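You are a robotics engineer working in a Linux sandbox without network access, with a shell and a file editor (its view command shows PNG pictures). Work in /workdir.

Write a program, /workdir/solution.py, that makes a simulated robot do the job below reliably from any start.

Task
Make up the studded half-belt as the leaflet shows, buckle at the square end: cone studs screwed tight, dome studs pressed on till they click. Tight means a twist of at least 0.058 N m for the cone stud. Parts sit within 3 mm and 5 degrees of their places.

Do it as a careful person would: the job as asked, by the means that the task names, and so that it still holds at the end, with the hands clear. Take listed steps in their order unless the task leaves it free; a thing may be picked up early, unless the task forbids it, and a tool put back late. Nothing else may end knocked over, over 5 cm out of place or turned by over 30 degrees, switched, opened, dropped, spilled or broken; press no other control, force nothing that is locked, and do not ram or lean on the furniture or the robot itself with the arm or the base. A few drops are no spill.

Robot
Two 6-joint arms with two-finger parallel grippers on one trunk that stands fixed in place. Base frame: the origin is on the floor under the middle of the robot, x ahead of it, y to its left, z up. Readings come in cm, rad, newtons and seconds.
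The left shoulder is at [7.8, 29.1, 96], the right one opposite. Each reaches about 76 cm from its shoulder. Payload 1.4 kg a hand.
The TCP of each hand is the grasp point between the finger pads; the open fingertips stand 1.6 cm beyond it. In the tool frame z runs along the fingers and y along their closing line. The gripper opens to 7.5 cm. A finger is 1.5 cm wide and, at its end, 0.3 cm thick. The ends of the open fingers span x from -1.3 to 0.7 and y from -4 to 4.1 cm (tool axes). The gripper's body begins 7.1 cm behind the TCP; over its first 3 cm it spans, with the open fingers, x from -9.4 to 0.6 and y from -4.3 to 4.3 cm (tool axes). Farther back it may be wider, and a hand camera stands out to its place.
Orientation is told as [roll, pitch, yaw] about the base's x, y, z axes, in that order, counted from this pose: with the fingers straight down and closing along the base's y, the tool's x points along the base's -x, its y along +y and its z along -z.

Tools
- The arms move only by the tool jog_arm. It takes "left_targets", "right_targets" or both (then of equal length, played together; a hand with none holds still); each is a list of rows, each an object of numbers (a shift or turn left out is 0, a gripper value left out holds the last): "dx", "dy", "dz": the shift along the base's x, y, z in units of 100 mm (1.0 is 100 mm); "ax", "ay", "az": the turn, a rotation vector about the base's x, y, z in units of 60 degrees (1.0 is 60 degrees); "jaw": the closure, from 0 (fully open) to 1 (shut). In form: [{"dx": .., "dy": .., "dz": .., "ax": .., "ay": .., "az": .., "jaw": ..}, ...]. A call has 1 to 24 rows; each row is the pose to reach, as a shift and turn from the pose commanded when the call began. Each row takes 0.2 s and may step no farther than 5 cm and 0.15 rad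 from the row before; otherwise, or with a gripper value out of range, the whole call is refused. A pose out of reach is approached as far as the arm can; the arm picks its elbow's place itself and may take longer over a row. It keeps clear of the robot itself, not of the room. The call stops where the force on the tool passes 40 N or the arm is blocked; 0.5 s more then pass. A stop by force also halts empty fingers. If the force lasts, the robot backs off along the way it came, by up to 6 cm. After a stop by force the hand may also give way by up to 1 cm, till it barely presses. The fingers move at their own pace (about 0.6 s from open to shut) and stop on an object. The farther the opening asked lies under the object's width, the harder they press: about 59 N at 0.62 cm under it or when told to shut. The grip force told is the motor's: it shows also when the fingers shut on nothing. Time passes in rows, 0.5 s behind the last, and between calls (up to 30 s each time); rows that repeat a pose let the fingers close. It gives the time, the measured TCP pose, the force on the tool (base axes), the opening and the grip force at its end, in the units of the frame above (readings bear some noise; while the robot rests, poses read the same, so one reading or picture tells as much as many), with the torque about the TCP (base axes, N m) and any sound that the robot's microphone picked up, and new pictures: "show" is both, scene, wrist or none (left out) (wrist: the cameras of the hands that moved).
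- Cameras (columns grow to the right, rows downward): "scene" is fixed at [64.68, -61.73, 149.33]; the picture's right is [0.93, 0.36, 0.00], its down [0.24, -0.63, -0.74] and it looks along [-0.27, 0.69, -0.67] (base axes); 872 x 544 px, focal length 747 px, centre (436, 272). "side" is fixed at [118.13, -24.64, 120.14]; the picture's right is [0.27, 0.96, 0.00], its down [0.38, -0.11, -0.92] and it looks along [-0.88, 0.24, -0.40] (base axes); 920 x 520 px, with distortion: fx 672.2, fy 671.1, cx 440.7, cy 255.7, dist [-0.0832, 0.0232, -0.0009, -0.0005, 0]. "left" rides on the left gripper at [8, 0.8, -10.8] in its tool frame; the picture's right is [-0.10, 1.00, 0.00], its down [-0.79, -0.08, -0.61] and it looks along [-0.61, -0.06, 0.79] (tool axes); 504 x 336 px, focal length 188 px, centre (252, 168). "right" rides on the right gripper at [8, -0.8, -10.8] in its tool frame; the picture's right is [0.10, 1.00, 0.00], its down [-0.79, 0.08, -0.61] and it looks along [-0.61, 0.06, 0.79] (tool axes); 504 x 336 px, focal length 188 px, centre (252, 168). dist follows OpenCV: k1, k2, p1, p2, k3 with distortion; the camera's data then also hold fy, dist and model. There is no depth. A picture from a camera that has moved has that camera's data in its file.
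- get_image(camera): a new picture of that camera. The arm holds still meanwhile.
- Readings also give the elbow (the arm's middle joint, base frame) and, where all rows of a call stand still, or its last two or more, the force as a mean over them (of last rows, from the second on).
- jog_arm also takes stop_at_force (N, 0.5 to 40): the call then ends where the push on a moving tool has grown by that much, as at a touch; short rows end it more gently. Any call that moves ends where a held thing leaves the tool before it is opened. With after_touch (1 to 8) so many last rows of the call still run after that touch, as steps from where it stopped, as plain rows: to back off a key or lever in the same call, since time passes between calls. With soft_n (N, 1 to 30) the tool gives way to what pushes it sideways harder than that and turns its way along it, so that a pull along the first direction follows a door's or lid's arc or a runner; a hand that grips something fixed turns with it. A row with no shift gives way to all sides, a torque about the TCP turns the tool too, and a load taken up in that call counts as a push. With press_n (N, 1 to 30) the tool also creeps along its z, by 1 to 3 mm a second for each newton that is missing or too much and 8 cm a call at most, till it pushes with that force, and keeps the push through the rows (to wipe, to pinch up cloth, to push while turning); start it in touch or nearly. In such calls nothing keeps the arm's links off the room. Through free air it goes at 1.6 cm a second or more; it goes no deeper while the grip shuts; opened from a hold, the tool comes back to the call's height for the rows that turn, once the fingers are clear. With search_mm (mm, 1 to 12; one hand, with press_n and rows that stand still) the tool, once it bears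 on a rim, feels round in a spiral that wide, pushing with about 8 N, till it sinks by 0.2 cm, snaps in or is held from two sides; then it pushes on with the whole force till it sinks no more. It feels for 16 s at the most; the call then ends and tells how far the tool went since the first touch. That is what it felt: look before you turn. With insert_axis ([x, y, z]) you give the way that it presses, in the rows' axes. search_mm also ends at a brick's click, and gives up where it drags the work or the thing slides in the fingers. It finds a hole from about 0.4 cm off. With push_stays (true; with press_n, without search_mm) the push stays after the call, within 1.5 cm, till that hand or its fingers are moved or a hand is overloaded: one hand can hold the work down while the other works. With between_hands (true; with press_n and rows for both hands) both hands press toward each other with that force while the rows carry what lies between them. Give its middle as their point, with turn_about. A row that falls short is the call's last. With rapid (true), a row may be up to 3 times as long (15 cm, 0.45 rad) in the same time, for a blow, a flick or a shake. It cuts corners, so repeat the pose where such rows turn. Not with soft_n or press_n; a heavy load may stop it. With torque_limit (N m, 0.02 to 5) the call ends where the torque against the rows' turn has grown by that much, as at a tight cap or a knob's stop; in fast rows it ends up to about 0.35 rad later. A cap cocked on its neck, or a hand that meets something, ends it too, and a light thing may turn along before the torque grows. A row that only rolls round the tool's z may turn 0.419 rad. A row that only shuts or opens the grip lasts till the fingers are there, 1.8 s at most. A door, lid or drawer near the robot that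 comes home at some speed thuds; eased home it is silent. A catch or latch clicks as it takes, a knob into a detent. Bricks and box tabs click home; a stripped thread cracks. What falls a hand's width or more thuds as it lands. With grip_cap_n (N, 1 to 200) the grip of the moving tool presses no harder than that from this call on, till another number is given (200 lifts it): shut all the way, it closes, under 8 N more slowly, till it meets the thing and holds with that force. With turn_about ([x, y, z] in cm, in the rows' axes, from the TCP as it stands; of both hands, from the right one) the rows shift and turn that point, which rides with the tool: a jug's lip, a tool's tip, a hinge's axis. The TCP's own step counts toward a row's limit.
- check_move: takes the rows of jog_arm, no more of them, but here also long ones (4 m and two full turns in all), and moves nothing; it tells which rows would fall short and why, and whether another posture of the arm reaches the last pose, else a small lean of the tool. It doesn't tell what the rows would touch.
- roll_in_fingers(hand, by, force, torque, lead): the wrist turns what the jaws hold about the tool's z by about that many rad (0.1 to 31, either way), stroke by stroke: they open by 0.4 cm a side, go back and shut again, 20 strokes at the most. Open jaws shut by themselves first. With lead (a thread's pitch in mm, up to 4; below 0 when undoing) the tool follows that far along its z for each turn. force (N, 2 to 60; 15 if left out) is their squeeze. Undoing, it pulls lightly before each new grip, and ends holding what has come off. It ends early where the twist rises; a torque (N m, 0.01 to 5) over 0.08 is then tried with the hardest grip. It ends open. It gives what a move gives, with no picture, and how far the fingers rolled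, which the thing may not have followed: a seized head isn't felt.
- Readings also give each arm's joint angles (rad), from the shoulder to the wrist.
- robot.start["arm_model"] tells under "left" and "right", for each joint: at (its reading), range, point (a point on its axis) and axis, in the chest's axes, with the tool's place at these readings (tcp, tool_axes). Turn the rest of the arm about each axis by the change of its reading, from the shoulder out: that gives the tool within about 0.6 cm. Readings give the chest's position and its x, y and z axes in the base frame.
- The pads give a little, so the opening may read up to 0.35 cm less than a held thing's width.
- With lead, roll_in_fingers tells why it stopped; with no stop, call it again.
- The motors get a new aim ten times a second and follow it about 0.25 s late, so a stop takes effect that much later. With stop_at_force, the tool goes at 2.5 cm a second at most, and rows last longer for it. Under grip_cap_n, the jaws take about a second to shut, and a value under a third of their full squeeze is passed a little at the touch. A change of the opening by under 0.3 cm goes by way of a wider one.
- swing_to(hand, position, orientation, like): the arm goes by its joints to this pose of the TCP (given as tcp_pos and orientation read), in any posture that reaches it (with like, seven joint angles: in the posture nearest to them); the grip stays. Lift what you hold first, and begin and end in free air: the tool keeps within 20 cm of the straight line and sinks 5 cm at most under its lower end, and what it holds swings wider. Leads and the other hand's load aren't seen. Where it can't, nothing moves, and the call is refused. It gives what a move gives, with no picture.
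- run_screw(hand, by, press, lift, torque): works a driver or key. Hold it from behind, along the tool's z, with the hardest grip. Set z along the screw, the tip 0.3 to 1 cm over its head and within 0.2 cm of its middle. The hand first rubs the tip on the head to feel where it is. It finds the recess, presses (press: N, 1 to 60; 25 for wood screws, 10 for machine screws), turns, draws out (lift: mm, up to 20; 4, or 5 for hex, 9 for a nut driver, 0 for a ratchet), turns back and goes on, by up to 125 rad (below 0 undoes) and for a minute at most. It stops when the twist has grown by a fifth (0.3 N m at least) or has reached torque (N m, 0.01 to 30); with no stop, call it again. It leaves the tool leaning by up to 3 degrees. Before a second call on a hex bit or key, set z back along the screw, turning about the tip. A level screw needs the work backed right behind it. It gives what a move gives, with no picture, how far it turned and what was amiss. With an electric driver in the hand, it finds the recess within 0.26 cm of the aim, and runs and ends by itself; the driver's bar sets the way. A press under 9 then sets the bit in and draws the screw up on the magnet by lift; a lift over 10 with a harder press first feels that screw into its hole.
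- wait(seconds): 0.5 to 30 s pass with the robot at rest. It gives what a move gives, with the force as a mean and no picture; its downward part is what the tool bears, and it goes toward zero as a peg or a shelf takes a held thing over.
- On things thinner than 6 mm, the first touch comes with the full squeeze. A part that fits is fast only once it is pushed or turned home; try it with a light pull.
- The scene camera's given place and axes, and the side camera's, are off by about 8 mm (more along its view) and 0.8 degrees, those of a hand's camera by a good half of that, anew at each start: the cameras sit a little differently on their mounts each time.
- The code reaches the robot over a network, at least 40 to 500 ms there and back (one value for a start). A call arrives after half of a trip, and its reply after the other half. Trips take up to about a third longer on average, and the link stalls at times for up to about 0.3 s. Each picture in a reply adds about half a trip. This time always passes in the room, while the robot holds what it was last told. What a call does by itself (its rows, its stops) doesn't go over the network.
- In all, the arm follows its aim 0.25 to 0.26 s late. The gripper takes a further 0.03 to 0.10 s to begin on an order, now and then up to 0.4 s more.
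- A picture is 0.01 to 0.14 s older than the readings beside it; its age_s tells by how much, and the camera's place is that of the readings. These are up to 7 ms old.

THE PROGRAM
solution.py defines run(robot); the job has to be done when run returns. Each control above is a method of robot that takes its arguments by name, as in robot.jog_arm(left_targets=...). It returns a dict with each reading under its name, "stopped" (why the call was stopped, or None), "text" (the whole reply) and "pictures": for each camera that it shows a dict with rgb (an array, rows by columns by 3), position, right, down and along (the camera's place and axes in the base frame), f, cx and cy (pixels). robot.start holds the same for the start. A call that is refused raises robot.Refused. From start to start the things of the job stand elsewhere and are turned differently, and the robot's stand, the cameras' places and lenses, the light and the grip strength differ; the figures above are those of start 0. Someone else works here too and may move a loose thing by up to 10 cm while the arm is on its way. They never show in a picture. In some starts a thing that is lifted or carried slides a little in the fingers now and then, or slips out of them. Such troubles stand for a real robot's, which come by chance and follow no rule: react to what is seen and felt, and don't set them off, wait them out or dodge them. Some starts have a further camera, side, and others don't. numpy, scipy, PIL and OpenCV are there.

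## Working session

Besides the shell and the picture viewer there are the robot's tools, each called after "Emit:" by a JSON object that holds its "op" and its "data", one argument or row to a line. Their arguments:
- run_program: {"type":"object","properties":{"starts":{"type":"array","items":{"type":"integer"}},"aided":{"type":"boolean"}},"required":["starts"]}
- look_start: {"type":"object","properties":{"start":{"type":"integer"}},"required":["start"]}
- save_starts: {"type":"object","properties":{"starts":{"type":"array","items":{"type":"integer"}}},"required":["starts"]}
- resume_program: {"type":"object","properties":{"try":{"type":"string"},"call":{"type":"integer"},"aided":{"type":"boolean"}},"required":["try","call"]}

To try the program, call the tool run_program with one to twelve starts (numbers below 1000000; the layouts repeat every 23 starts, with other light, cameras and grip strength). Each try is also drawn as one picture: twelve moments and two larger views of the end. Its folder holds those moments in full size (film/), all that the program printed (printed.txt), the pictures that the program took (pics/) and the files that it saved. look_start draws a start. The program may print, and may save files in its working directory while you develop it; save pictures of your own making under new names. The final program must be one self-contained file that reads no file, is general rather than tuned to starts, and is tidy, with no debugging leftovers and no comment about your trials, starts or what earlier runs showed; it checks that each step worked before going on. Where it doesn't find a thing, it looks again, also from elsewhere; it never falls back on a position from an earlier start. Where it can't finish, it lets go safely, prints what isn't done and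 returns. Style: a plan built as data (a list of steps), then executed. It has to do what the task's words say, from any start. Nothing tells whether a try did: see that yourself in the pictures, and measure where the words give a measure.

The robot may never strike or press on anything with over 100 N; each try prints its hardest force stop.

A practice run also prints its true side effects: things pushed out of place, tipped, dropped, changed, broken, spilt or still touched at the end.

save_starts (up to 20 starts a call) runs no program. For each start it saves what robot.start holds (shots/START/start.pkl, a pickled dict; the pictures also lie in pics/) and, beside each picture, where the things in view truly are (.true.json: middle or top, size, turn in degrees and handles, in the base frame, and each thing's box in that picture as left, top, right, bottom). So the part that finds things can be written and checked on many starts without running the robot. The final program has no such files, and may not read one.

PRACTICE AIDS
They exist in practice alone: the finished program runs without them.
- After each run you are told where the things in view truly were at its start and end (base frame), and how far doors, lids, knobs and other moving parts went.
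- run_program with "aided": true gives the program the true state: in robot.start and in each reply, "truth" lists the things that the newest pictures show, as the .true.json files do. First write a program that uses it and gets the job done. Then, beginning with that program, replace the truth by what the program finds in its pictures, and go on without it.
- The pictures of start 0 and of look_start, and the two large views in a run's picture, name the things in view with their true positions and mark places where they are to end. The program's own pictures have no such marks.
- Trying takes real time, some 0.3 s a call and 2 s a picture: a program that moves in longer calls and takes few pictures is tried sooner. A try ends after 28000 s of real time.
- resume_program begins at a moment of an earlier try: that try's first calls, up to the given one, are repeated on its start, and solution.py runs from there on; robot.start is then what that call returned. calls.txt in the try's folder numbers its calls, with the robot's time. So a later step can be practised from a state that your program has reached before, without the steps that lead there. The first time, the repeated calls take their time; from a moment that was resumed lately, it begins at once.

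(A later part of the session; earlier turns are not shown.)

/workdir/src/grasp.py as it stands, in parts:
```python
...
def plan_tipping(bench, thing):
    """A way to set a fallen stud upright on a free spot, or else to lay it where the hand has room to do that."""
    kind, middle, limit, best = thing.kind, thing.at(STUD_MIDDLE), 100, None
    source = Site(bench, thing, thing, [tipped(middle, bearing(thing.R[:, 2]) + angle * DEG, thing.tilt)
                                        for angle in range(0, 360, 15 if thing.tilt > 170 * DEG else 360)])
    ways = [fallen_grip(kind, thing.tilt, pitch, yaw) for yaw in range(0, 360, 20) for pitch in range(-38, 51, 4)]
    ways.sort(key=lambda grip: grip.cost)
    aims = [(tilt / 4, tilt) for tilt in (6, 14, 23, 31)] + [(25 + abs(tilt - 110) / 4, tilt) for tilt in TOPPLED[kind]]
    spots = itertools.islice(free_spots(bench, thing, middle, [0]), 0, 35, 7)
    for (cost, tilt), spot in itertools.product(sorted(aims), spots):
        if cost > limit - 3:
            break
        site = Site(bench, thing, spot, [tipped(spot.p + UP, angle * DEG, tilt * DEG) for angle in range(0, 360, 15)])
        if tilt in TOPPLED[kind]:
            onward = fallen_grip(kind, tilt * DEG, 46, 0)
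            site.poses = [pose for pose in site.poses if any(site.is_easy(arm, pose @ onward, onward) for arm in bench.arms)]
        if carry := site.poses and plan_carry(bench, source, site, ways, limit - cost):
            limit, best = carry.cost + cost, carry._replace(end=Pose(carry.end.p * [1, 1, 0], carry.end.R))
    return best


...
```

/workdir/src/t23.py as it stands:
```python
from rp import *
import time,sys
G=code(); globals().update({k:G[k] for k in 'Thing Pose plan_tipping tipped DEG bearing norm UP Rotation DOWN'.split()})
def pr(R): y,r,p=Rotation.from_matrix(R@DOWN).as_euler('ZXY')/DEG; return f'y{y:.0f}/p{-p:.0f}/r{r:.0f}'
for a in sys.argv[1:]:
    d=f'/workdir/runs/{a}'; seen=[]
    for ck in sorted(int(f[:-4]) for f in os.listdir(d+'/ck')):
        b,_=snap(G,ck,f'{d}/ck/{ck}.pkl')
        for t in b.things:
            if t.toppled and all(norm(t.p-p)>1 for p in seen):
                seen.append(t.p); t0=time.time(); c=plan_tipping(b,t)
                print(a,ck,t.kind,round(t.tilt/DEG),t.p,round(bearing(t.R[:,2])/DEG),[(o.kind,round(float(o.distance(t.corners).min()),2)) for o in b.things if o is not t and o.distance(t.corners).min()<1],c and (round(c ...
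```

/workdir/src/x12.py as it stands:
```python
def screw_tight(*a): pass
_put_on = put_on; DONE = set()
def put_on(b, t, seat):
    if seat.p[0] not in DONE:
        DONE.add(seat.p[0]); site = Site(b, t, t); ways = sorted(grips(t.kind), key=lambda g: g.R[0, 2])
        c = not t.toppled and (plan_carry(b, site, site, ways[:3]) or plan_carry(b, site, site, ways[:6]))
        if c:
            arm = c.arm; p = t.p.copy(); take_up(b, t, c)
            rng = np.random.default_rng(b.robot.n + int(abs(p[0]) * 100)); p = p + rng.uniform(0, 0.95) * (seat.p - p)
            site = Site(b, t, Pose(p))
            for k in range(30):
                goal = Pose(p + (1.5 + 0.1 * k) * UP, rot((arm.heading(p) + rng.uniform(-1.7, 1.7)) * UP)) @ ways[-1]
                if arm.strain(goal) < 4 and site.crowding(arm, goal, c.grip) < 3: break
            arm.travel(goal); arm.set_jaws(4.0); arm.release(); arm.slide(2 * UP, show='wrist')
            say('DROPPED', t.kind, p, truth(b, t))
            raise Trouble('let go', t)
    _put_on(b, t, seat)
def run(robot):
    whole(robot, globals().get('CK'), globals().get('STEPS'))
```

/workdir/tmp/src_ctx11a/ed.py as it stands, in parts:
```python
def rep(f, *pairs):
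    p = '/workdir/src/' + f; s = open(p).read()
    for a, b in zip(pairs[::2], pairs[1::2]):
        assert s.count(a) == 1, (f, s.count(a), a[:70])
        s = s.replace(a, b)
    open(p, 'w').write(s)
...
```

```bash
cd /workdir/src; cat skills.py job.py
```

```text
from grasp import *

# ---------------------------------------------------------------- handling the parts

LIGHT_GRIP, CARRY_GRIP, FULL_GRIP, HOLD_DOWN = 12, 25, 200, 8  # N
TIGHT_TWIST, PROOF_TWIST, WRIST_FRICTION = 0.11, 0.08, 0.1  # N m; the task asks for 0.058 at least
THREAD_PITCH, THREAD_TURNS = 0.08, 5.9


def close_in(bench, arm, thing, grip, shift=0.0):
    """Brings the open fingers to a grip on a thing, by sight."""
    bench.make_way(arm)
    arm.travel((thing @ grip).shifted(shift + 2.5 * UP), grip.opening, show="wrist")
    bench.expect(arm, thing, 0.3, 2)
    for attempt in range(4):
        arm.settle((thing @ grip).shifted(shift), (0.2, 0.2, 0.1))
        bench.expect(arm, thing, 0.1, 1)
        if arm.touching:
            shift = shift + np.clip(arm.tips_off((thing @ grip).shifted(shift))[2] + 0.08, 0.08, 0.3) * UP
        off = arm.tips_off((thing @ grip).shifted(shift))
        if not arm.touching and norm(off / [0.25, 0.25, 0.13]) < 1 + 0.2 * attempt:
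            return
    if arm.touching or norm(off) > 0.35:
        raise Trouble(f"the fingers did not get to the {thing.kind}")


def close_on(arm, thing, grip, force):
    arm.set_jaws(0, force)
    if abs(arm.opening - grip.width + 0.1) > 0.35:
        arm.set_jaws(grip.opening)
        raise Trouble(f"the fingers did not close on the {thing.kind}")


def take_up(bench, thing, carry):
    arm, grip, scoop = carry.arm, carry.grip, isinstance(carry.grip, Scoop)
    thing.move_to(carry.start)
    close_in(bench, arm, thing, grip, -1.5 * thing.R @ grip.inward if scoop else 0.0)
    if scoop:
        arm.slide((thing @ grip).p - arm.tool.p, 0.4)
        arm.slide(0.7 * ((thing @ grip).p - arm.tool.p))
        arm.set_jaws(0, LIGHT_GRIP)
        arm.along(edge_arc(arm, thing, grip, 0, grip.slope - 0.8 / grip.span))
        thing.move_to(thing @ grip.raised(grip.slope))
    close_on(arm, thing, grip, CARRY_GRIP)
    middle = thing.at(grip.point if thing.toppled else [grip.point[0], 0, PINCH[thing.kind][1] / 2])
    thing.move_to(thing.shifted(-arm.tool.local(middle)[1] * arm.tool.R[:, 1]))
    arm.hold(thing, carry)
    arm.slide(1.2 * UP, 0.5)


def edge_arc(arm, lying, scoop, first, last):
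    """Tool poses that follow a part's near edge while it tilts about its far edge from one angle to another."""
    edge = [(lying @ scoop.raised(angle)).at(-scoop.span / 2 * scoop.inward) for angle in np.linspace(first, last, 7)]
    return [arm.tool.shifted(point - edge[0]) for point in edge[1:]]


def set_down(bench, carry):
    """Lays the held part on a free spot of the bench or on its rest."""
    arm, grip, scoop = carry.arm, carry.grip, isinstance(carry.grip, Scoop)
    landing = carry.end @ grip.raised(grip.slope) if scoop else carry.end
    arm.travel(arm.placing(landing).shifted(2.5 * UP), show="wrist")
    bench.look(arm)
    goal = arm.placing(landing)
    height = min(arm.lowest(goal), arm.lowest(goal, [arm.held]) - carry.end.p[2])
    arm.approach(goal.shifted((0.7 - height) * UP))
    arm.lower(goal.shifted((0.03 - height) * UP))
    thing = arm.release()
    thing.move_to(carry.end)
    thing.cov = flat(1.0, 6, thing)
    arm.set_jaws(grip.opening)
    if scoop:
        arm.along(edge_arc(arm, thing, grip, grip.slope - 0.8 / grip.span, np.arcsin(REST_TOP / grip.span)))
        arm.slide(-2 * thing.R @ grip.inward, 0.4)
    arm.slide(3 * UP, show="wrist")
    bench.look(arm)


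def stand_up(bench, thing, seat):
    """Sets a fallen stud on its foot, which may take several turns of the hand."""
    for _ in range(4):
        if not (carry := thing.toppled and plan_tipping(bench, thing)):
            break
        say('   tipping', thing.tilt / DEG, carry.end.tilt / DEG)
        take_up(bench, thing, carry)
        set_down(bench, carry)
        bench.examine(thing, seat)
    if thing.toppled:
        raise Trouble(f"the {thing.kind} could not be stood up")


def draw_near(bench, thing, rest, pull):
    """Slides a rest over the bench, with the part that lies on it."""
    arm, lying = pull.arm, rest.inverse() @ thing
    close_in(bench, arm, rest, pull.grip)
    close_on(arm, rest, pull.grip, LIGHT_GRIP)
    change = pull.end @ pull.grip - pull.start @ pull.grip
    arm.along([arm.tool.moved(share * change, arm.tool.p) for share in np.linspace(0.1, 1, 10)])
    arm.set_jaws(pull.grip.opening)
    rest.move_to(pull.end.shifted((arm.tool.p - (pull.end @ pull.grip).p) * [1, 1, 0]))
    thing.move_to(rest @ lying)
    rest.cov = flat(0.5, 3, rest)
    arm.slide(3 * UP + 0.1 * change[:3], show="wrist")
    bench.expect(arm, thing, 0.5, 3)
    say('   pulled', pull.end.p, pull.end.yaw / DEG, thing.p, thing.yaw / DEG, thing.match, rest.p, rest.yaw / DEG, rest.match, truth(bench, thing))


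def line_up(bench, arm, place):
    """Steers the held part to a pose in the backing strap's frame."""
    thing = arm.held
    for attempt in range(10):
        arm.settle(arm.placing(bench.strap @ place), (0.08, 0.08, 0.3))
        bench.expect(arm, bench.strap)
        if norm(misfit(thing, bench.strap @ place) / [0.08, 0.08, 0.35]).max() < 1 + 0.15 * attempt:
            return
    raise Trouble(f"the {thing.kind} could not be lined up")


def thread_on(bench, arm, seat):
    """Lowers the held part over its posts as far as the fingers let it go."""
    thing = arm.held
    top = max(top for x, top in zip(POSTS, POST_TOPS) if abs(x - seat.p[0]) < OUTER_HOLES.get(thing.kind, 0) + 1)
    above = seat.shifted((top + 0.35 - seat.p[2]) * UP)
    lookouts = [(0, 5, 2.2), (0, 0, 2.2)] if thing.kind == "face strap" else [(0, 0, 0.9)]
    press, asides = (0.42, [0, 0, 0]) if thing.kind in ROUND else (0.55, [0, 0, 0, *circle(0.13, 0, 4)])
    for aside in asides:
        for lookout in lookouts:
            arm.travel(arm.placing(bench.strap @ above.shifted(lookout)), show="wrist")
            bench.expect(arm, bench.strap, 0.1, 0.5)
        line_up(bench, arm, above.shifted(aside))
        goal = arm.placing(bench.strap @ seat.shifted(aside))
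        grip, match, arm.clicked = arm.tool.inverse() @ thing, thing.match, False
        ahead = arm.lower(goal.shifted(max(0, seat.p[2] + 0.1 - arm.lowest(goal, arm.fingers)) * UP), press)
        bench.expect(arm, bench.strap, 0.1, 0.5)
        sunk = top - thing.at(holes(thing.kind))[:, 2].max()
        say('    sunk', sunk, 'ahead', ahead, *misfit(thing, bench.strap @ seat), st(arm))
        if thing.kind != "cone stud" and (arm.clicked or sunk > (0.22 if ahead < press else 0.52)):
            return
        if thing.kind == "cone stud" and bench.hooked(arm):
            return arm.lower(goal, 0.3)
        arm.slide((0.6 + ahead) * UP, 0.3)
        if thing.kind in ROUND and (norm(thing.p - arm.tool.at(grip.p)) > 0.15 or thing.match < match - 0.25):
            thing.move_to(arm.tool @ grip)
            raise Trouble(f"the {thing.kind} has tipped in the fingers")
        if thing.kind in ROUND and ahead >= press:  # it stood on the post, which tells how far from the camera it is
            sight = thing.p - arm.camera.p
            thing.move_to(thing.shifted(0.7 * sunk * sight / sight[2]))
    raise Trouble(f"the {thing.kind} would not go over its posts")


def press_home(arm):
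    """Presses the held dome stud down till it clicks."""
    for _ in range(5):
        if arm.clicked:
            return
        arm.press(5)
    if not arm.clicked:
        arm.press(-25)
        arm.slide(2 * UP, 0.5)
        raise Trouble("the dome stud did not click")


def make_reachable(bench, thing, seat):
    """Moves a part, if need be, till a hand can take it straight to its seat; gives the way to do that."""
    for _ in range(4):
        source, target = Site(bench, thing, thing), Site(bench, thing, (bench.strap @ seat).shifted(1.15 * UP))
        carry = plan_carry(bench, source, target, grips(thing.kind))
        limit = carry.cost - 2 if carry else 60
        if relay := limit > 4 and plan_relay(bench, thing, source, target, limit):
            take_up(bench, thing, relay)
            set_down(bench, relay)
        elif pull := limit > 7 and plan_pull(bench, thing, target, limit + 2):
            draw_near(bench, thing, *pull)
        else:
            return carry
    return None


def put_on(bench, thing, seat):
    """Fetches a part and puts it on its posts."""
    stand_up(bench, thing, seat)
    kind, carry = thing.kind, make_reachable(bench, thing, seat)
    if not carry:
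        raise Trouble(f"no hand can take the {kind} to its place")
    arm, seat = carry.arm, bench.strap.inverse() @ carry.end.shifted(-1.15 * UP)
    take_up(bench, thing, carry)
    thread_on(bench, arm, seat)
    if kind == "dome stud":
        press_home(arm)
    if kind == "cone stud":
        seat = seat.shifted(THREAD_TURNS * THREAD_PITCH * UP)
    arm.ease_off()
    arm.release()
    arm.set_jaws(carry.grip.opening)
    arm.slide(2.5 * UP, show="wrist")
    bench.check_seat(arm, thing, seat)


def is_on(bench, thing, seat):
    """Whether a close look shows that a part has got onto its posts already."""
    bench.examine(thing, seat)
    thread = (THREAD_TURNS * THREAD_PITCH) * (thing.kind == "cone stud")
    if not bench.sits(thing, seat, thread) or thing.kind == "dome stud" and not any(arm.clicked for arm in bench.arms):
        return False
    bench.fix(thing, seat.shifted(np.clip(thing.p[2] - seat.p[2] - 0.15, 0, thread) * UP))
    return True


class Strokes:
    """Turns a cone stud that stands on its post, stroke by stroke. The stud's height keeps count of the turns."""

    def __init__(self, bench, thing, seat):
        self.bench, self.thing, self.seat = bench, thing, seat
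        plan = plan_strokes(bench, thing, bench.strap.at(seat.p) + 0.15 * UP)
        if not plan:
            raise Trouble("no hand can turn the cone stud")
        self.arm, self.grip, self.first, self.last = plan
        say('   strokes', self.arm.name, (self.first - self.last) / DEG, 'pitch', 180 - self.grip.tilt / DEG)
        thing.move_to(Pose(thing.p, rot((self.first + self.last) / 2 * UP)))
        close_in(bench, self.arm, thing, self.grip, (seat.p[2] + 0.3 - thing.p[2]) * UP)
        self.lags = np.tile([*self.arm.command - self.arm.joints, 0], (2, 1))

    @property
    def bearing(self):
        middle = (self.first + self.last) / 2
        return middle + (Pose(R=rot(-middle * UP)) @ self.arm.tool @ self.grip.inverse()).yaw

    @property
    def turns_left(self):
        return (self.thing.p[2] - self.seat.p[2]) / THREAD_PITCH

    @property
    def astray(self):
        return norm(self.arm.tool.p - self.arc(self.bearing)[0].p) > 0.4

    def arc(self, end, step=15 * DEG, lift=0.3):
        angles = np.linspace(self.bearing, end, int(abs(end - self.bearing) / step) + 2)[1:]
        return [Pose(self.bench.strap.at(self.seat.p) + lift * UP, rot(angle * UP)) @ self.grip for angle in angles]

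    def swing_back(self, end, look):
        self.arm.sweep(self.arc(end), self.lags[0], self.grip.opening, rapid=True, grip_cap_n=FULL_GRIP,
                       show="wrist" if look else "none")
        if look or self.astray:
            self.bench.expect(self.arm, self.thing, 0.3, 2)
        if self.astray:
            self.arm.settle(self.arc(end)[-1], 0.2)

    def count(self, angle):
        self.thing.move_to(self.thing.shifted(-min(angle / (2 * np.pi), self.turns_left) * THREAD_PITCH * UP))

    def run_down(self):
        """Spins the stud down with light, quick strokes, till it is about to seat."""
        for stroke in range(80):
            if self.turns_left < 0.4 + (self.first - self.last) / (2 * np.pi):
                return
            self.swing_back(self.first, look=stroke % 4 == 0)
            say('    back', self.arm.tool.p - self.arc(self.bearing)[0].p, end='')
            lift = (self.arm.tool @ self.grip.inverse()).p[2] - self.seat.p[2]
            self.arm.sweep(self.arc(self.last, lift=lift), self.lags[1], self.grip.width - 0.35, HOLD_DOWN / 2, rapid=True)
            if abs(self.arm.opening - self.grip.width) < 0.25:
                self.count(self.first - self.bearing)
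            say(' fwd', self.arm.tool.p - self.arc(self.bearing)[0].p, self.turns_left, self.arm.opening, self.arm.push, self.bench.strap.p[:2], self.bench.strap.yaw / DEG)
        raise Trouble("the fingers do not get hold of the cone stud")

    def twist(self, end, limit):
        """Turns while pressing down, so that the belt cannot turn along; tells whether the stud resists beyond a limit."""
        self.arm.press(HOLD_DOWN)
        stopped = self.arm.pressing(self.arc(end, 4 * DEG), HOLD_DOWN, torque_limit=limit)
        say('    twist', limit, stopped, (self.bearing - end) / DEG, self.arm.twist, st(self.arm))
        if stopped:
            return True
        twist = self.arm.twist
        self.arm.press(-HOLD_DOWN)
        return twist > limit + WRIST_FRICTION

    def tighten(self):
        """Turns on with the full grip till the stud resists, and makes sure that it resists a second time."""
        middle, half = (self.first + self.last) / 2, min((self.first - self.last) / 2, 45 * DEG)
        for _ in range(int((self.turns_left + 2.5) * np.pi / half)):
            self.swing_back(middle + half, look=True)
            self.arm.settle(self.arc(middle + half, lift=0.15)[-1], (0.2, 0.2, 0.12))
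            self.arm.set_jaws(0, FULL_GRIP)
            if abs(self.arm.opening - self.grip.width) > 0.3:
                continue
            if self.twist(middle - half, TIGHT_TWIST) and self.twist(self.bearing - 24 * DEG, PROOF_TWIST):
                return
            self.count(2 * half)
        raise Trouble("the cone stud does not get tight")


def screw_tight(bench, thing, seat):
    strokes = Strokes(bench, thing, seat)
    strokes.run_down()
    strokes.tighten()
    strokes.arm.set_jaws(strokes.grip.opening)
    strokes.arm.slide(3 * UP, show="wrist")
    bench.check_seat(strokes.arm, thing, seat)
from skills import *

# ---------------------------------------------------------------- the job

Step = namedtuple("Step", "part x z yaw screwed", defaults=(0.0, False))
ATTEMPTS = 7


def leaflet():
    """The steps in their order. x runs along the backing strap from its square end to its round end."""
    return [Step("buckle tab", -9.1, BACKING_TOP),
            Step("filler strip", 0.0, BACKING_TOP),
            Step("ring tab", 9.1, BACKING_TOP, np.pi),
            Step("face strap", 0.0, FILLER_TOP),
            *(Step("rosette washer", x, FACE_TOP) for x in (-11.2, 11.2)),
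            *(Step("cone stud", x, WASHER_TOP if abs(x) > 10 else FACE_TOP, screwed=True) for x in (11.2, 7.0, -7.0, -11.2)),
            *(Step("dome stud", x, FACE_TOP) for x in (3.4, 0.0, -3.4))]


def carry_out(bench, step, again):
    seat = Pose([step.x, 0, step.z], rot(step.yaw * UP))
    thing = bench.choose(step.part, seat)
    if not ((again or thing.strayed) and is_on(bench, thing, seat)):
        put_on(bench, thing, seat)
    if step.screwed:
        screw_tight(bench, thing, seat)
    for arm in bench.arms:
        arm.clicked, arm.awkward = False, []


def prepare(bench, again):
    if not again:
        bench.survey()
    for arm in bench.arms[::-1]:
        bench.make_way(arm)
        bench.calibrate(arm)


def empty_hands(bench):
    """Puts back whatever is still held, unless it is on a post, and lifts the open hands clear."""
    for arm in bench.arms:
        if arm.held and bench.strap.distance(arm.held.at(holes(arm.held.kind))).min() > 0.03:
            with contextlib.suppress(Trouble):
                set_down(bench, arm.carry if isinstance(arm.carry.grip, Scoop) else arm.carry._replace(end=arm.carry.start))
        if arm.held:
            arm.lower(arm.tool.shifted(-arm.lowest(arm.tool) * UP))
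            arm.release()
        if arm.lowest(arm.tool) < 4:
            arm.ease_off()
            arm.set_jaws(min(arm.opening + 1.2, FULL_OPENING))
            arm.slide(4 * UP)


def persist(bench, action, kinds=()):
    """Tries an action till it works; in between, frees the hands and looks where everything is."""
    for attempt in range(ATTEMPTS):
        try:
            if attempt:
                empty_hands(bench)
                bench.survey(kinds)
            return action(attempt > 0)
        except (Trouble, bench.robot.Refused) as trouble:
            print("Trouble:", trouble)
            bench.forget(getattr(trouble, "lost", None))
            for arm in bench.arms:
                arm.awkward.append(arm.joints)
    raise Trouble("giving up")


def run(robot):
    bench, plan = Bench(robot), leaflet()
    try:
        persist(bench, functools.partial(prepare, bench))
        while plan:
            persist(bench, functools.partial(carry_out, bench, plan[0]), [plan[0].part])
            plan.pop(0)
    except Trouble:
        with contextlib.suppress(Trouble, robot.Refused):
            empty_hands(bench)
    with contextlib.suppress(Trouble, robot.Refused):
        bench.make_way()
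    print("Not done: " + ", ".join(step.part for step in plan) if plan else "The half-belt is made up.")
```

```bash
cd /workdir; cp tmp/solution_056_final.py solution.py; cd src; cat cell.py; cat build.py; cat ../brief.sh
```

```text
from arm import *

# ---------------------------------------------------------------- the bench and what is on it


class Bench:
    """Keeps track of the arms and of all things by the cameras."""

    def __init__(self, robot):
        self.robot, self.arms = robot, [Arm(robot, "left"), Arm(robot, "right")]
        self.mat, self.strap = Thing("mat"), Thing("backing strap")
        self.things, self.scene, self.overviews, self.first_poses = [self.mat, self.strap], None, [], {}
        self.strap.cov, self.mirages = flat(0.3, 1, self.strap), []  # places where a close look showed nothing

    def in_sight(self):
        return self.things + [thing for arm in self.arms for thing in [arm.tool] + arm.fingers]

    def standing(self):
        return [thing for thing in self.things if all(thing is not arm.held for arm in self.arms)]

    def picture(self, camera):
        return self.robot.get_image(camera=camera)["pictures"][camera]

    def bare(self, points):
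        """Whether the bench's top has been seen at some points."""
        seen = np.zeros(len(points), bool)
        for view in [self.scene] + self.overviews:
            uv = view.project(points)
            seen |= view.shows(uv) & (norm(sample(view.colour, uv)[:, :2] - BENCH[:2]) < 0.25)
        return seen.mean() > 0.9

    def room(self, points, *ignored):
        """How near some points come to anything."""
        return min(thing.distance(points).min() for thing in self.things if thing not in ignored)

    def make_way(self, working=None):
        for arm in self.arms:
            if arm is not working:
                arm.park()

    def survey(self, astray=()):
        """Looks over the bench with the scene camera; follows what has slid and finds what is missing."""
        self.make_way()
        picture = self.picture("scene")
        pose = self.scene or find_mat(picture)
        if pose is None:
            raise Trouble("the mat is not to be seen")
        if self.scene is None:
            base = pose @ camera_pose(picture).inverse()
            for arm in self.arms:
                arm.base = Pose(base.inverse().p, rot(-base.yaw * UP)).inverse()
                arm.take(arm.reply)
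        self.scene = view = View(picture, pose, self.things)
        for thing in [thing for thing in self.things if thing not in self.strap.riders]:
            needed = thing in (self.mat, self.strap)
            if follow(view, thing, needed) < 0.45 and needed:
                raise Trouble(f"the {thing.kind} is not to be seen")
        self.things += [thing for thing in find_kit(view, KIT, astray)
                        if all(norm(thing.p - place) > 0.3 for place in self.mirages)]

    def forget(self, thing):
        if thing in self.things[2:]:
            self.things.remove(thing)
            self.set_riders([rider for rider in self.strap.riders if rider is not thing])

    def set_riders(self, riders):
        """Notes which parts are on the backing strap."""
        self.strap.riders, faced = riders, any(rider.kind == "face strap" for rider in riders)
        for rider in riders:
            rider.covered = faced and rider.p[2] < BACKING_TOP + 0.3

    def calibrate(self, arm):
        """Learns where the arm's camera sits and how far off its readings are, from a few looks at the mat."""
        shots, heading, distance = [], arm.heading(self.mat.p), norm(arm.root[:2])
        short = max(10, distance - 39)
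        for height, swing, pitch, roll, opening in ((19, 0, -5, 0, 7.5), (15, 35, -12, 10, 4.5), (15, -35, 0, -10, 2.5)):
            axes = tool_axes(heading + swing * DEG, (pitch + 1.2 * short) * DEG, roll * DEG)
            arm.travel(Pose(rot(heading * UP) @ [-short, 0, height], axes), opening, 13, show="wrist")
            shots.append(arm.reply)
        hands = [hand_things(Pose(), reply[arm.name + "_grip_width"], arm.mount) for reply in shots]
        views = [View(reply["pictures"][arm.name], arm.mount, hand[2:]) for reply, hand in zip(shots, hands)]
        fingers, arm.mount.riders = [finger for view in views for finger in view.things], views
        mount = Unknown(arm.mount, spread((0.3, 0.3, 0.5), 0.45, arm.mount.R))
        align(views, fingers, mount)
        refine(views, fingers, [mount])
        arm.mount.riders = []
        arm.camera.move_to(arm.tool @ arm.mount)
        for reply in shots:
            arm.take(reply)
            self.overviews.append(self.look(arm))

    def measure_load(self, arm, view):
        """Measures how the held part sits. It has slid in the fingers only if that fits the picture clearly better."""
        thing, small = arm.held, arm.held.kind in ROUND
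        slid = spread((0.2, 0.04, 0.2), (1.5, 2, 1.5), arm.tool.R)
        refine([view], [thing], [Unknown(thing, spread(0.015, 0.3) if small else slid / 2)], FINE_STAGES[2 * small:])
        for wide in (1, 16):
            if (least := max(0.55, thing.match + (0.15 if small else 0.05))) < (0.95 if wide == 1 else 0.78):
                track(view, thing, wide * slid, least)

    def look(self, arm):
        """Measures the hand, its load and the things around in a picture of the hand's camera."""
        picture = arm.reply.get("pictures", {}).get(arm.name) or self.picture(arm.name)
        view, standing = View(picture, arm.camera, self.in_sight()), self.standing()
        view.hidden[int(view.centre[1] + 0.27 * view.f):] = 1
        arm.camera.riders = [view]
        hand = Unknown(arm.tool, 2 * arm.doubt())
        loose = [Unknown(thing, thing.cov) for thing in standing if thing.cov.any()]
        unsure = [u for u in loose if np.trace(u.cov[:3, :3]) > 0.25 ** 2]
        sure = [thing for thing in standing if all(thing not in u.pose.family() for u in unsure)]
        if arm.held:
            self.measure_load(arm, view)
        locate([view], sure, hand, 10 if np.trace(hand.cov) > 1 else 3)
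        for unknown in unsure:
            align([view], unknown.pose.family(), unknown)
        hand.narrow(2.5)  # what the picture tells only weakly, the readings tell better
        refine([view], standing, [hand] + loose)
        arm.camera.riders = []
        located = matching(standing) > 0.45
        for unknown in loose:
            if located and matching(unknown.pose.family()) > 0.4 and unknown.pose not in self.strap.riders:
                unknown.pose.cov = unknown.cov + flat(0.02, 0.1, unknown.pose)
            else:
                unknown.step(-unknown.x)
        if not located:
            arm.take(arm.reply)
            raise Trouble("the hand's camera does not show what it should")
        arm.learn(hand.cov)
        return view

    def expect(self, arm, thing, shift=0.0, turn=0.0):
        """Looks for a thing that may have slid by about so many cm and turned by so many degrees."""
        thing = self.strap if thing in self.strap.riders else thing
        thing.cov = thing.cov + flat(shift, turn, thing)
        view = self.look(arm)
        match, in_view = matching(thing.family()), sum(member.shown for member in thing.family()) > 8 * len(thing.family())
        if in_view and match < 0.65 and thing is self.strap and track(view, thing, flat(1.2, 3, thing), max(0.6, match + 0.1)):
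            say('    strap refound', match, thing.match, thing.p)
            match = thing.match
        if in_view and match < 0.42:
            raise Trouble(f"the {thing.kind} is not where it should be", thing)
        return view

    def hooked(self, arm):
        """Pulls the held part up by degrees; tells whether the backing strap comes along."""
        lying, start = self.strap.shifted(), arm.held.p
        arm.slide(1.1 * UP, 0.3)
        try:
            for _ in range(8):
                arm.slide(0.4 * UP, 0.3, show="wrist")
                self.strap.cov = spread((0.15, 0.15, 0.3), (2, 1.5, 0.5))
                self.look(arm)
                upward = np.cross(start - arm.camera.p, np.cross(UP, start - arm.camera.p))
                parted = (arm.held.p - self.strap.at(lying.local(start))) @ upward / upward[2]
                risen = arm.held.p[2] - start[2]
                say('    hooked', risen, parted, matching(self.strap.family()))
                if risen > 0.8 or (risen > 0.3 and parted < 0.35 * risen):
                    break
            return parted < 0.5 * risen
        finally:
            self.strap.move_to(lying)
            self.strap.cov = flat(0.2, 1, self.strap)

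    def hover(self, point, distance, swing=0):
        """Has the hand that can do so most easily point at a place from a distance; gives its arm."""
        options = []
        for arm, pitch, share, back in itertools.product(self.arms, range(-20, 51, 10), (1, 0.4), (0, 5, 10, 15)):
            axes = tool_axes(arm.heading(point) + share * swing * DEG, pitch * DEG)
            pose = Pose(point - distance * axes[:, 2] - back * rot(arm.heading(point) * UP)[:, 0], axes)
            pose = pose.shifted(max(0, 5 - arm.lowest(pose)) * UP)
            options.append((arm.strain(pose) + (pitch / 20) ** 2 + back - 5 * share, arm, pose))
        cost, arm, pose = min(options, key=lambda option: option[0])
        if cost == np.inf:
            raise Trouble("no hand gets near enough to look")
        self.make_way(arm)
        arm.travel(pose, FULL_OPENING, show="wrist")
        return arm

    def choose(self, kind, seat):
        """The unused part of a kind that is nearest to a seat. If none is known, the hands' cameras search the bench."""
        spots, goal = list(itertools.product((0, -18, 16), (-12, 8), [0])), self.strap.at(seat.p)
        while True:
            for thing in sorted(self.things, key=lambda thing: norm(thing.p - goal)):
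                if thing.kind == kind and (thing not in self.strap.riders or norm(thing.p - goal) < 1.5):
                    return thing
            if not spots:
                raise Trouble(f"no {kind} is to be found")
            with contextlib.suppress(Trouble):
                view = self.look(self.hover(np.array(spots.pop(0)), 13))
                self.things += find_kit(view, [kind], [kind])

    def examine(self, thing, seat):
        """Measures from several sides how a part lies, which may be in its seat."""
        self.set_riders([rider for rider in self.strap.riders if rider is not thing])
        thing.cov, place, fits = thing.cov + flat(0.3, 2, thing), thing.p, []
        swings = (-45, 0, 45) if thing.kind in TOPPLED else (-25, 25)
        views = [self.expect(self.hover(thing.p, 6, swing), self.strap, 0.15, 1) for swing in swings]
        if thing.kind in TOPPLED:
            thing.move_to(tipped(thing.at(STUD_MIDDLE), 0, 0))
        cov = spread(0.3, 0) if thing.kind in ROUND else spread(0.4, (6, 6, 3))
        for guess, doubt in [(thing.shifted(), cov)] + [(self.strap @ seat, cov / 25)] * int(norm(thing.p - self.strap.at(seat.p)) < 2):
            thing.move_to(guess)
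            fits.append((locate(views, [thing], Unknown(thing, doubt), 3, 0.85), thing.shifted()))
        thing.match, pose = max(fits, key=lambda fit: fit[0])
        thing.move_to(pose)
        if thing.kind in TOPPLED and not self.sits(thing, seat, 1.0):
            fit_toppled(views, thing)
        say('    examined', [round(fit[0], 2) for fit in fits], thing.p, thing.tilt / DEG, truth(self, thing))
        if thing.match < 0.42 and max(tinted(view, thing) for view in views) < 0.75:
            self.mirages.append(place)
            raise Trouble(f"the {thing.kind} is not where it should be", thing)
        level = support(thing, self.things)
        if thing.tilt < 3 * DEG and abs(thing.p[2] - level) < 0.2:
            thing.move_to(Pose([*thing.p[:2], level], rot(thing.yaw * UP)))
            thing.cov = flat(0.1, 1, thing)

    def sits(self, thing, seat, high=0.0):
        """Whether a part is in its seat, or straight over it by no more than a height."""
        off = misfit(thing, self.strap @ seat)
        if thing.kind not in WIRES and norm(off).max() > OUTER_HOLES.get(thing.kind, 0):
            off = misfit(thing, self.strap @ seat.turned(np.pi * UP, seat.p))
        off[:, 2] -= np.clip(off[:, 2], 0, high)
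        return norm(off).max() < 0.3 and thing.tilt < 4 * DEG

    def fix(self, thing, seat):
        """Notes that a part now rides on the backing strap."""
        thing.move_to(self.strap @ seat)
        thing.cov = flat(0.03, 0.3, thing)
        self.set_riders([rider for rider in self.strap.riders if rider is not thing] + [thing])

    def check_seat(self, arm, thing, seat):
        """Makes sure that a part lies where it belongs on the backing strap."""
        self.fix(thing, seat)
        view = self.expect(arm, self.strap, 0.2, 1)
        track(view, thing, spread((0.04, 0.04, 0.25), 0 if thing.kind in ROUND else (2, 2, 0.5)), thing.match + 0.05)
        say('    seat', thing.kind, thing.match, thing.p - self.strap.at(seat.p), thing.tilt / DEG, 'strap', self.strap.p, self.strap.yaw / DEG, truth(self, thing))
        if thing.match < 0.45 or not self.sits(thing, seat):
            self.examine(thing, seat)
        if not self.sits(thing, seat):
            raise Trouble(f"the {thing.kind} does not sit in its place")
        self.fix(thing, seat)
import sys,re
mods=['geom','shapes','vis','survey','arm','cell','grasp','skills','job']
import os
mods=[m for m in mods if os.path.exists(f'/workdir/src/{m}.py')]
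src=[re.sub(r'^from (%s) import \*\n\n?'%'|'.join(mods),'',open(f'/workdir/src/{m}.py').read(),flags=re.M) for m in mods]
s='\n\n'.join(src)
if len(sys.argv)==1: s=re.sub(r'^ *say\(.*\n','',s,flags=re.M)
else:
    s+=open('/workdir/src/harness.py').read()+open('/workdir/src/xlib.py').read()+'\n'+'\n'.join(sys.argv[2:])+'\n'+open('/workdir/src/'+sys.argv[1]).read()
open('/workdir/solution.py','w').write(s); compile(s,'solution.py','exec'); print(len(s.split('\n')),'lines')
cd /workdir; date; n=${1:-$(ls runs | tail -1 | cut -d_ -f1)}; for d in runs/${n}_start*; do echo -n "${d#runs/}: "; python3 - $d <<'P'
import sys,re
n=0;o=[];step=''
for l in open(sys.argv[1]+'/out.txt'):
    m=re.search(r'#(\d+)',l)
    if m: n=m[1]
    if l.startswith('=='): step=l[3:7]+l.split('#')[0].split()[-1]+'#'+n
    if '!! Trouble' in l: o.append(f'[{step} @{n}] '+l.split('!! Trouble:')[1][:58].strip())
    elif l.startswith('!!'): o.append(l[3:30].strip())
    elif re.match(r'\w*Error',l) or 'leant' in l or 'thud' in l or 'crack' in l: o.append(l[:90].strip())
print('; '.join(o))
P
done
```

```bash
cd /workdir; ls shots | wc -l; ls runs | tail -20
```

```text
83
056_start1010
056_start1011
057_start299
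057_start300
057_start301
057_start302
058_start303
058_start304
058_start305
058_start306
059_start307
059_start308
059_start309
059_start310
060_start311
060_start312
060_start313
060_start314
060_start315
060_start316
```

```bash
cd /workdir/src; export OPENBLAS_NUM_THREADS=1; cat ed.py; cat rp.py; python - <<'E'
from ed import *
rep('grasp.py', "for yaw in range(0, 360, 20) for pitch in range(-38, 51, 4)]", "for yaw in range(0, 360, 90) for pitch in range(-38, 51, 4)]")
E
grep -n "range(0, 360" grasp.py
```

```text
def rep(f, *pairs):
    p = '/workdir/src/' + f; s = open(p).read()
    for a, b in zip(pairs[::2], pairs[1::2]):
        assert s.count(a) == 1, (f, s.count(a), a[:70])
        s = s.replace(a, b)
    open(p, 'w').write(s)
def between(f, a, b, new):
    p = '/workdir/src/' + f; s = open(p).read()
    assert s.count(a) == 1, (f, s.count(a), a)
    i = s.index(a); j = s.index(b, i + 1) if b else len(s)
    open(p, 'w').write(s[:i] + new + s[j:])
"""replay(run, ck, stop): feeds a run's logged replies to its own code from a checkpoint till a call"""
import pickle, glob, json, os, cv2, numpy as np
class Stop(BaseException): pass
def pictures(run, log):
    files = sorted(glob.glob(f'/workdir/runs/{run}/pics/*.png'), key=lambda f: int(os.path.basename(f).split('_')[0]))
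    want = [(n, kw.get('camera') or [k[:-8] for k in kw if k.endswith('_targets')][0]) for n, name, kw, r in log if name == 'get_image' or kw.get('show') == 'wrist']
    return {n: (c, f) for (n, c), f in zip(want, files[len(files) - len(want):])}
def pic(f):
    return dict(json.load(open(f[:-3] + 'json')), rgb=cv2.imread(f)[..., ::-1].copy())
def replay(run, ck, stop, step, src=None, ckrun=None, snap=False, again=False):
    src = src or f'/workdir/runs/{run}/solution.py'
    G = {'__name__': '<run_path>'}; exec(compile(open(src).read(), src, 'exec'), G)
    G['say'] = lambda *a, **k: print(*[round(float(x), 2) if isinstance(x, (float, np.floating)) else x for x in a])
    log = pickle.load(open(f'/workdir/runs/{run}/log.pkl', 'rb'))[0]; P = pictures(run, log); L = {e[0]: e for e in log}
    os.makedirs('/workdir/tmp/rp', exist_ok=True); os.chdir('/workdir/tmp/rp')
    class R:
        start = {}; Refused = KeyError
        def __getattr__(s, name):
            def f(**kw):
                if spy.n > stop: spy.n -= 1; raise Stop
                n, nm, _, r = L[spy.n]; assert nm == name, (n, nm, name)
                return dict(r, pictures={P[n][0]: pic(P[n][1])} if n in P else {})
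            return f
    spy = G['Spy'](R(), ck); b = G['restore'](f'/workdir/runs/{ckrun or run}/ck/{ck}.pkl', spy)
    if snap:
        G['say'] = lambda *a, **k: 0; old = G['Bench'].look
        def look(b, arm):
            if not arm.reply.get('pictures', {}).get(arm.name): arm.reply = dict(arm.reply, pictures={arm.name: b.picture(arm.name)})
            b.who, b.tr = arm.name, spy.truth; G['checkpoint'](b); return old(b, arm)
        G['Bench'].look = look
    try: G['_carry_out'](b, G['leaflet']()[step], again)
    except Stop: pass
    except G['Trouble'] as t: print('Trouble', t)
    return G, b
def code(src='/workdir/solution.py'):
    G = {'__name__': '<run_path>'}; exec(compile(open(src).read(), src, 'exec'), G)
    G['say'] = lambda *a, **k: print(*[round(float(x), 2) if isinstance(x, (float, np.floating)) else x for x in a], **k)
    os.makedirs('/workdir/tmp/rp', exist_ok=True); os.chdir('/workdir/tmp/rp'); return G
def snap(G, n, path=None):
    class R: start = {}; Refused = KeyError
    spy = G['Spy'](R, n); b = G['restore'](path or f'/workdir/tmp/rp/ck/{n}.pkl', spy); spy.truth = getattr(b, 'tr', None)
    return b, b.arms[getattr(b, 'who', '') == 'right']
def zoom(G, view, p, half=22, sc=8):
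    u, v = np.rint(view.project(p)).astype(int) - half; u, v = max(u, 0), max(v, 0)
    im = cv2.resize(np.ascontiguousarray(view.rgb[v:v + 2 * half, u:u + 2 * half, ::-1].astype(np.uint8)), None, fx=sc, fy=sc, interpolation=cv2.INTER_CUBIC)
    e = G['Edges'](view, view.things).search(1.5)
    for uv, w, m in zip(e.uv, e.weight, e.miss()):
        cv2.circle(im, tuple(int(round(k)) for k in (uv - [u, v] + .5) * sc - .5), 1, (255, 0, 0) if w < 0.3 else (0, 255, 0) if abs(m) < 0.5 else (0, 0, 255), -1)
    return im
def show(ims, cols=5):
    h, w = max(i.shape[0] for i in ims), max(i.shape[1] for i in ims); cols = min(cols, len(ims))
    ims = [np.pad(i, ((0, h - i.shape[0]), (0, w - i.shape[1]), (0, 0))) for i in ims] + [np.zeros((h, w, 3), np.uint8)] * (-len(ims) % cols)
    cv2.imwrite('/workdir/tmp/m.png', np.vstack([np.hstack(ims[i:i + cols]) for i in range(0, len(ims), cols)]))
168:                                        for angle in range(0, 360, 15 if thing.tilt > 170 * DEG else 360)])
169:    ways = [fallen_grip(kind, thing.tilt, pitch, yaw) for yaw in range(0, 360, 90) for pitch in range(-38, 51, 4)]
176:        site = Site(bench, thing, spot, [tipped(spot.p + UP, angle * DEG, tilt * DEG) for angle in range(0, 360, 15)])
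```

```bash
cd /workdir/src; export OPENBLAS_NUM_THREADS=1; python build.py x12.py "STEPS=[7,8,10,11,12]"; (timeout 560 python t23.py 060_start311 060_start312 060_start313 059_start307 059_start308 > ../tmp/a.txt 2>&1 &) ; timeout 560 python t23.py 060_start314 060_start315 060_start316 059_start309 059_start310 > ../tmp/b.txt 2>&1; sleep 5; cat ../tmp/a.txt ../tmp/b.txt
```

```text
2099 lines
060_start311 73 cone stud 116 [-6.43 -8.62  1.  ] -102 [('washer rest', 0.74)] (25, 'right', array([ -5.74, -15.74,   0.  ]), 115, 'y168/p14/r0', 'y135/p14/r1') 62s
060_start312 46 cone stud 115 [12.17 -7.32  0.94] 61 [('mat', 0.67)] (0, 'right', array([11.82, -8.31,  0.  ]), 115, 'y61/p22/r0', 'y60/p22/r0') 14s
060_start313 302 dome stud 91 [ -9.58 -12.11   0.82] 145 [('rosette washer', 0.04), ('washer rest', -0.02)] None 5s
060_start314 186 dome stud 178 [  7.78 -10.22   1.22] 68 [('washer rest', 0.28)] (2, 'right', array([  7.62, -12.  ,   0.  ]), 108, 'y143/p34/r-0', 'y180/p-36/r0') 176s
060_start315 134 dome stud 150 [ 2.49 -6.47  1.15] -121 [('mat', 0.78), ('rosette washer', 0.19), ('washer rest', 0.16)] None 7s
060_start316 150 dome stud 90 [ 5.96 -6.76  0.73] -130 [('rosette washer', 0.65), ('washer rest', 0.06)] None 6s
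```

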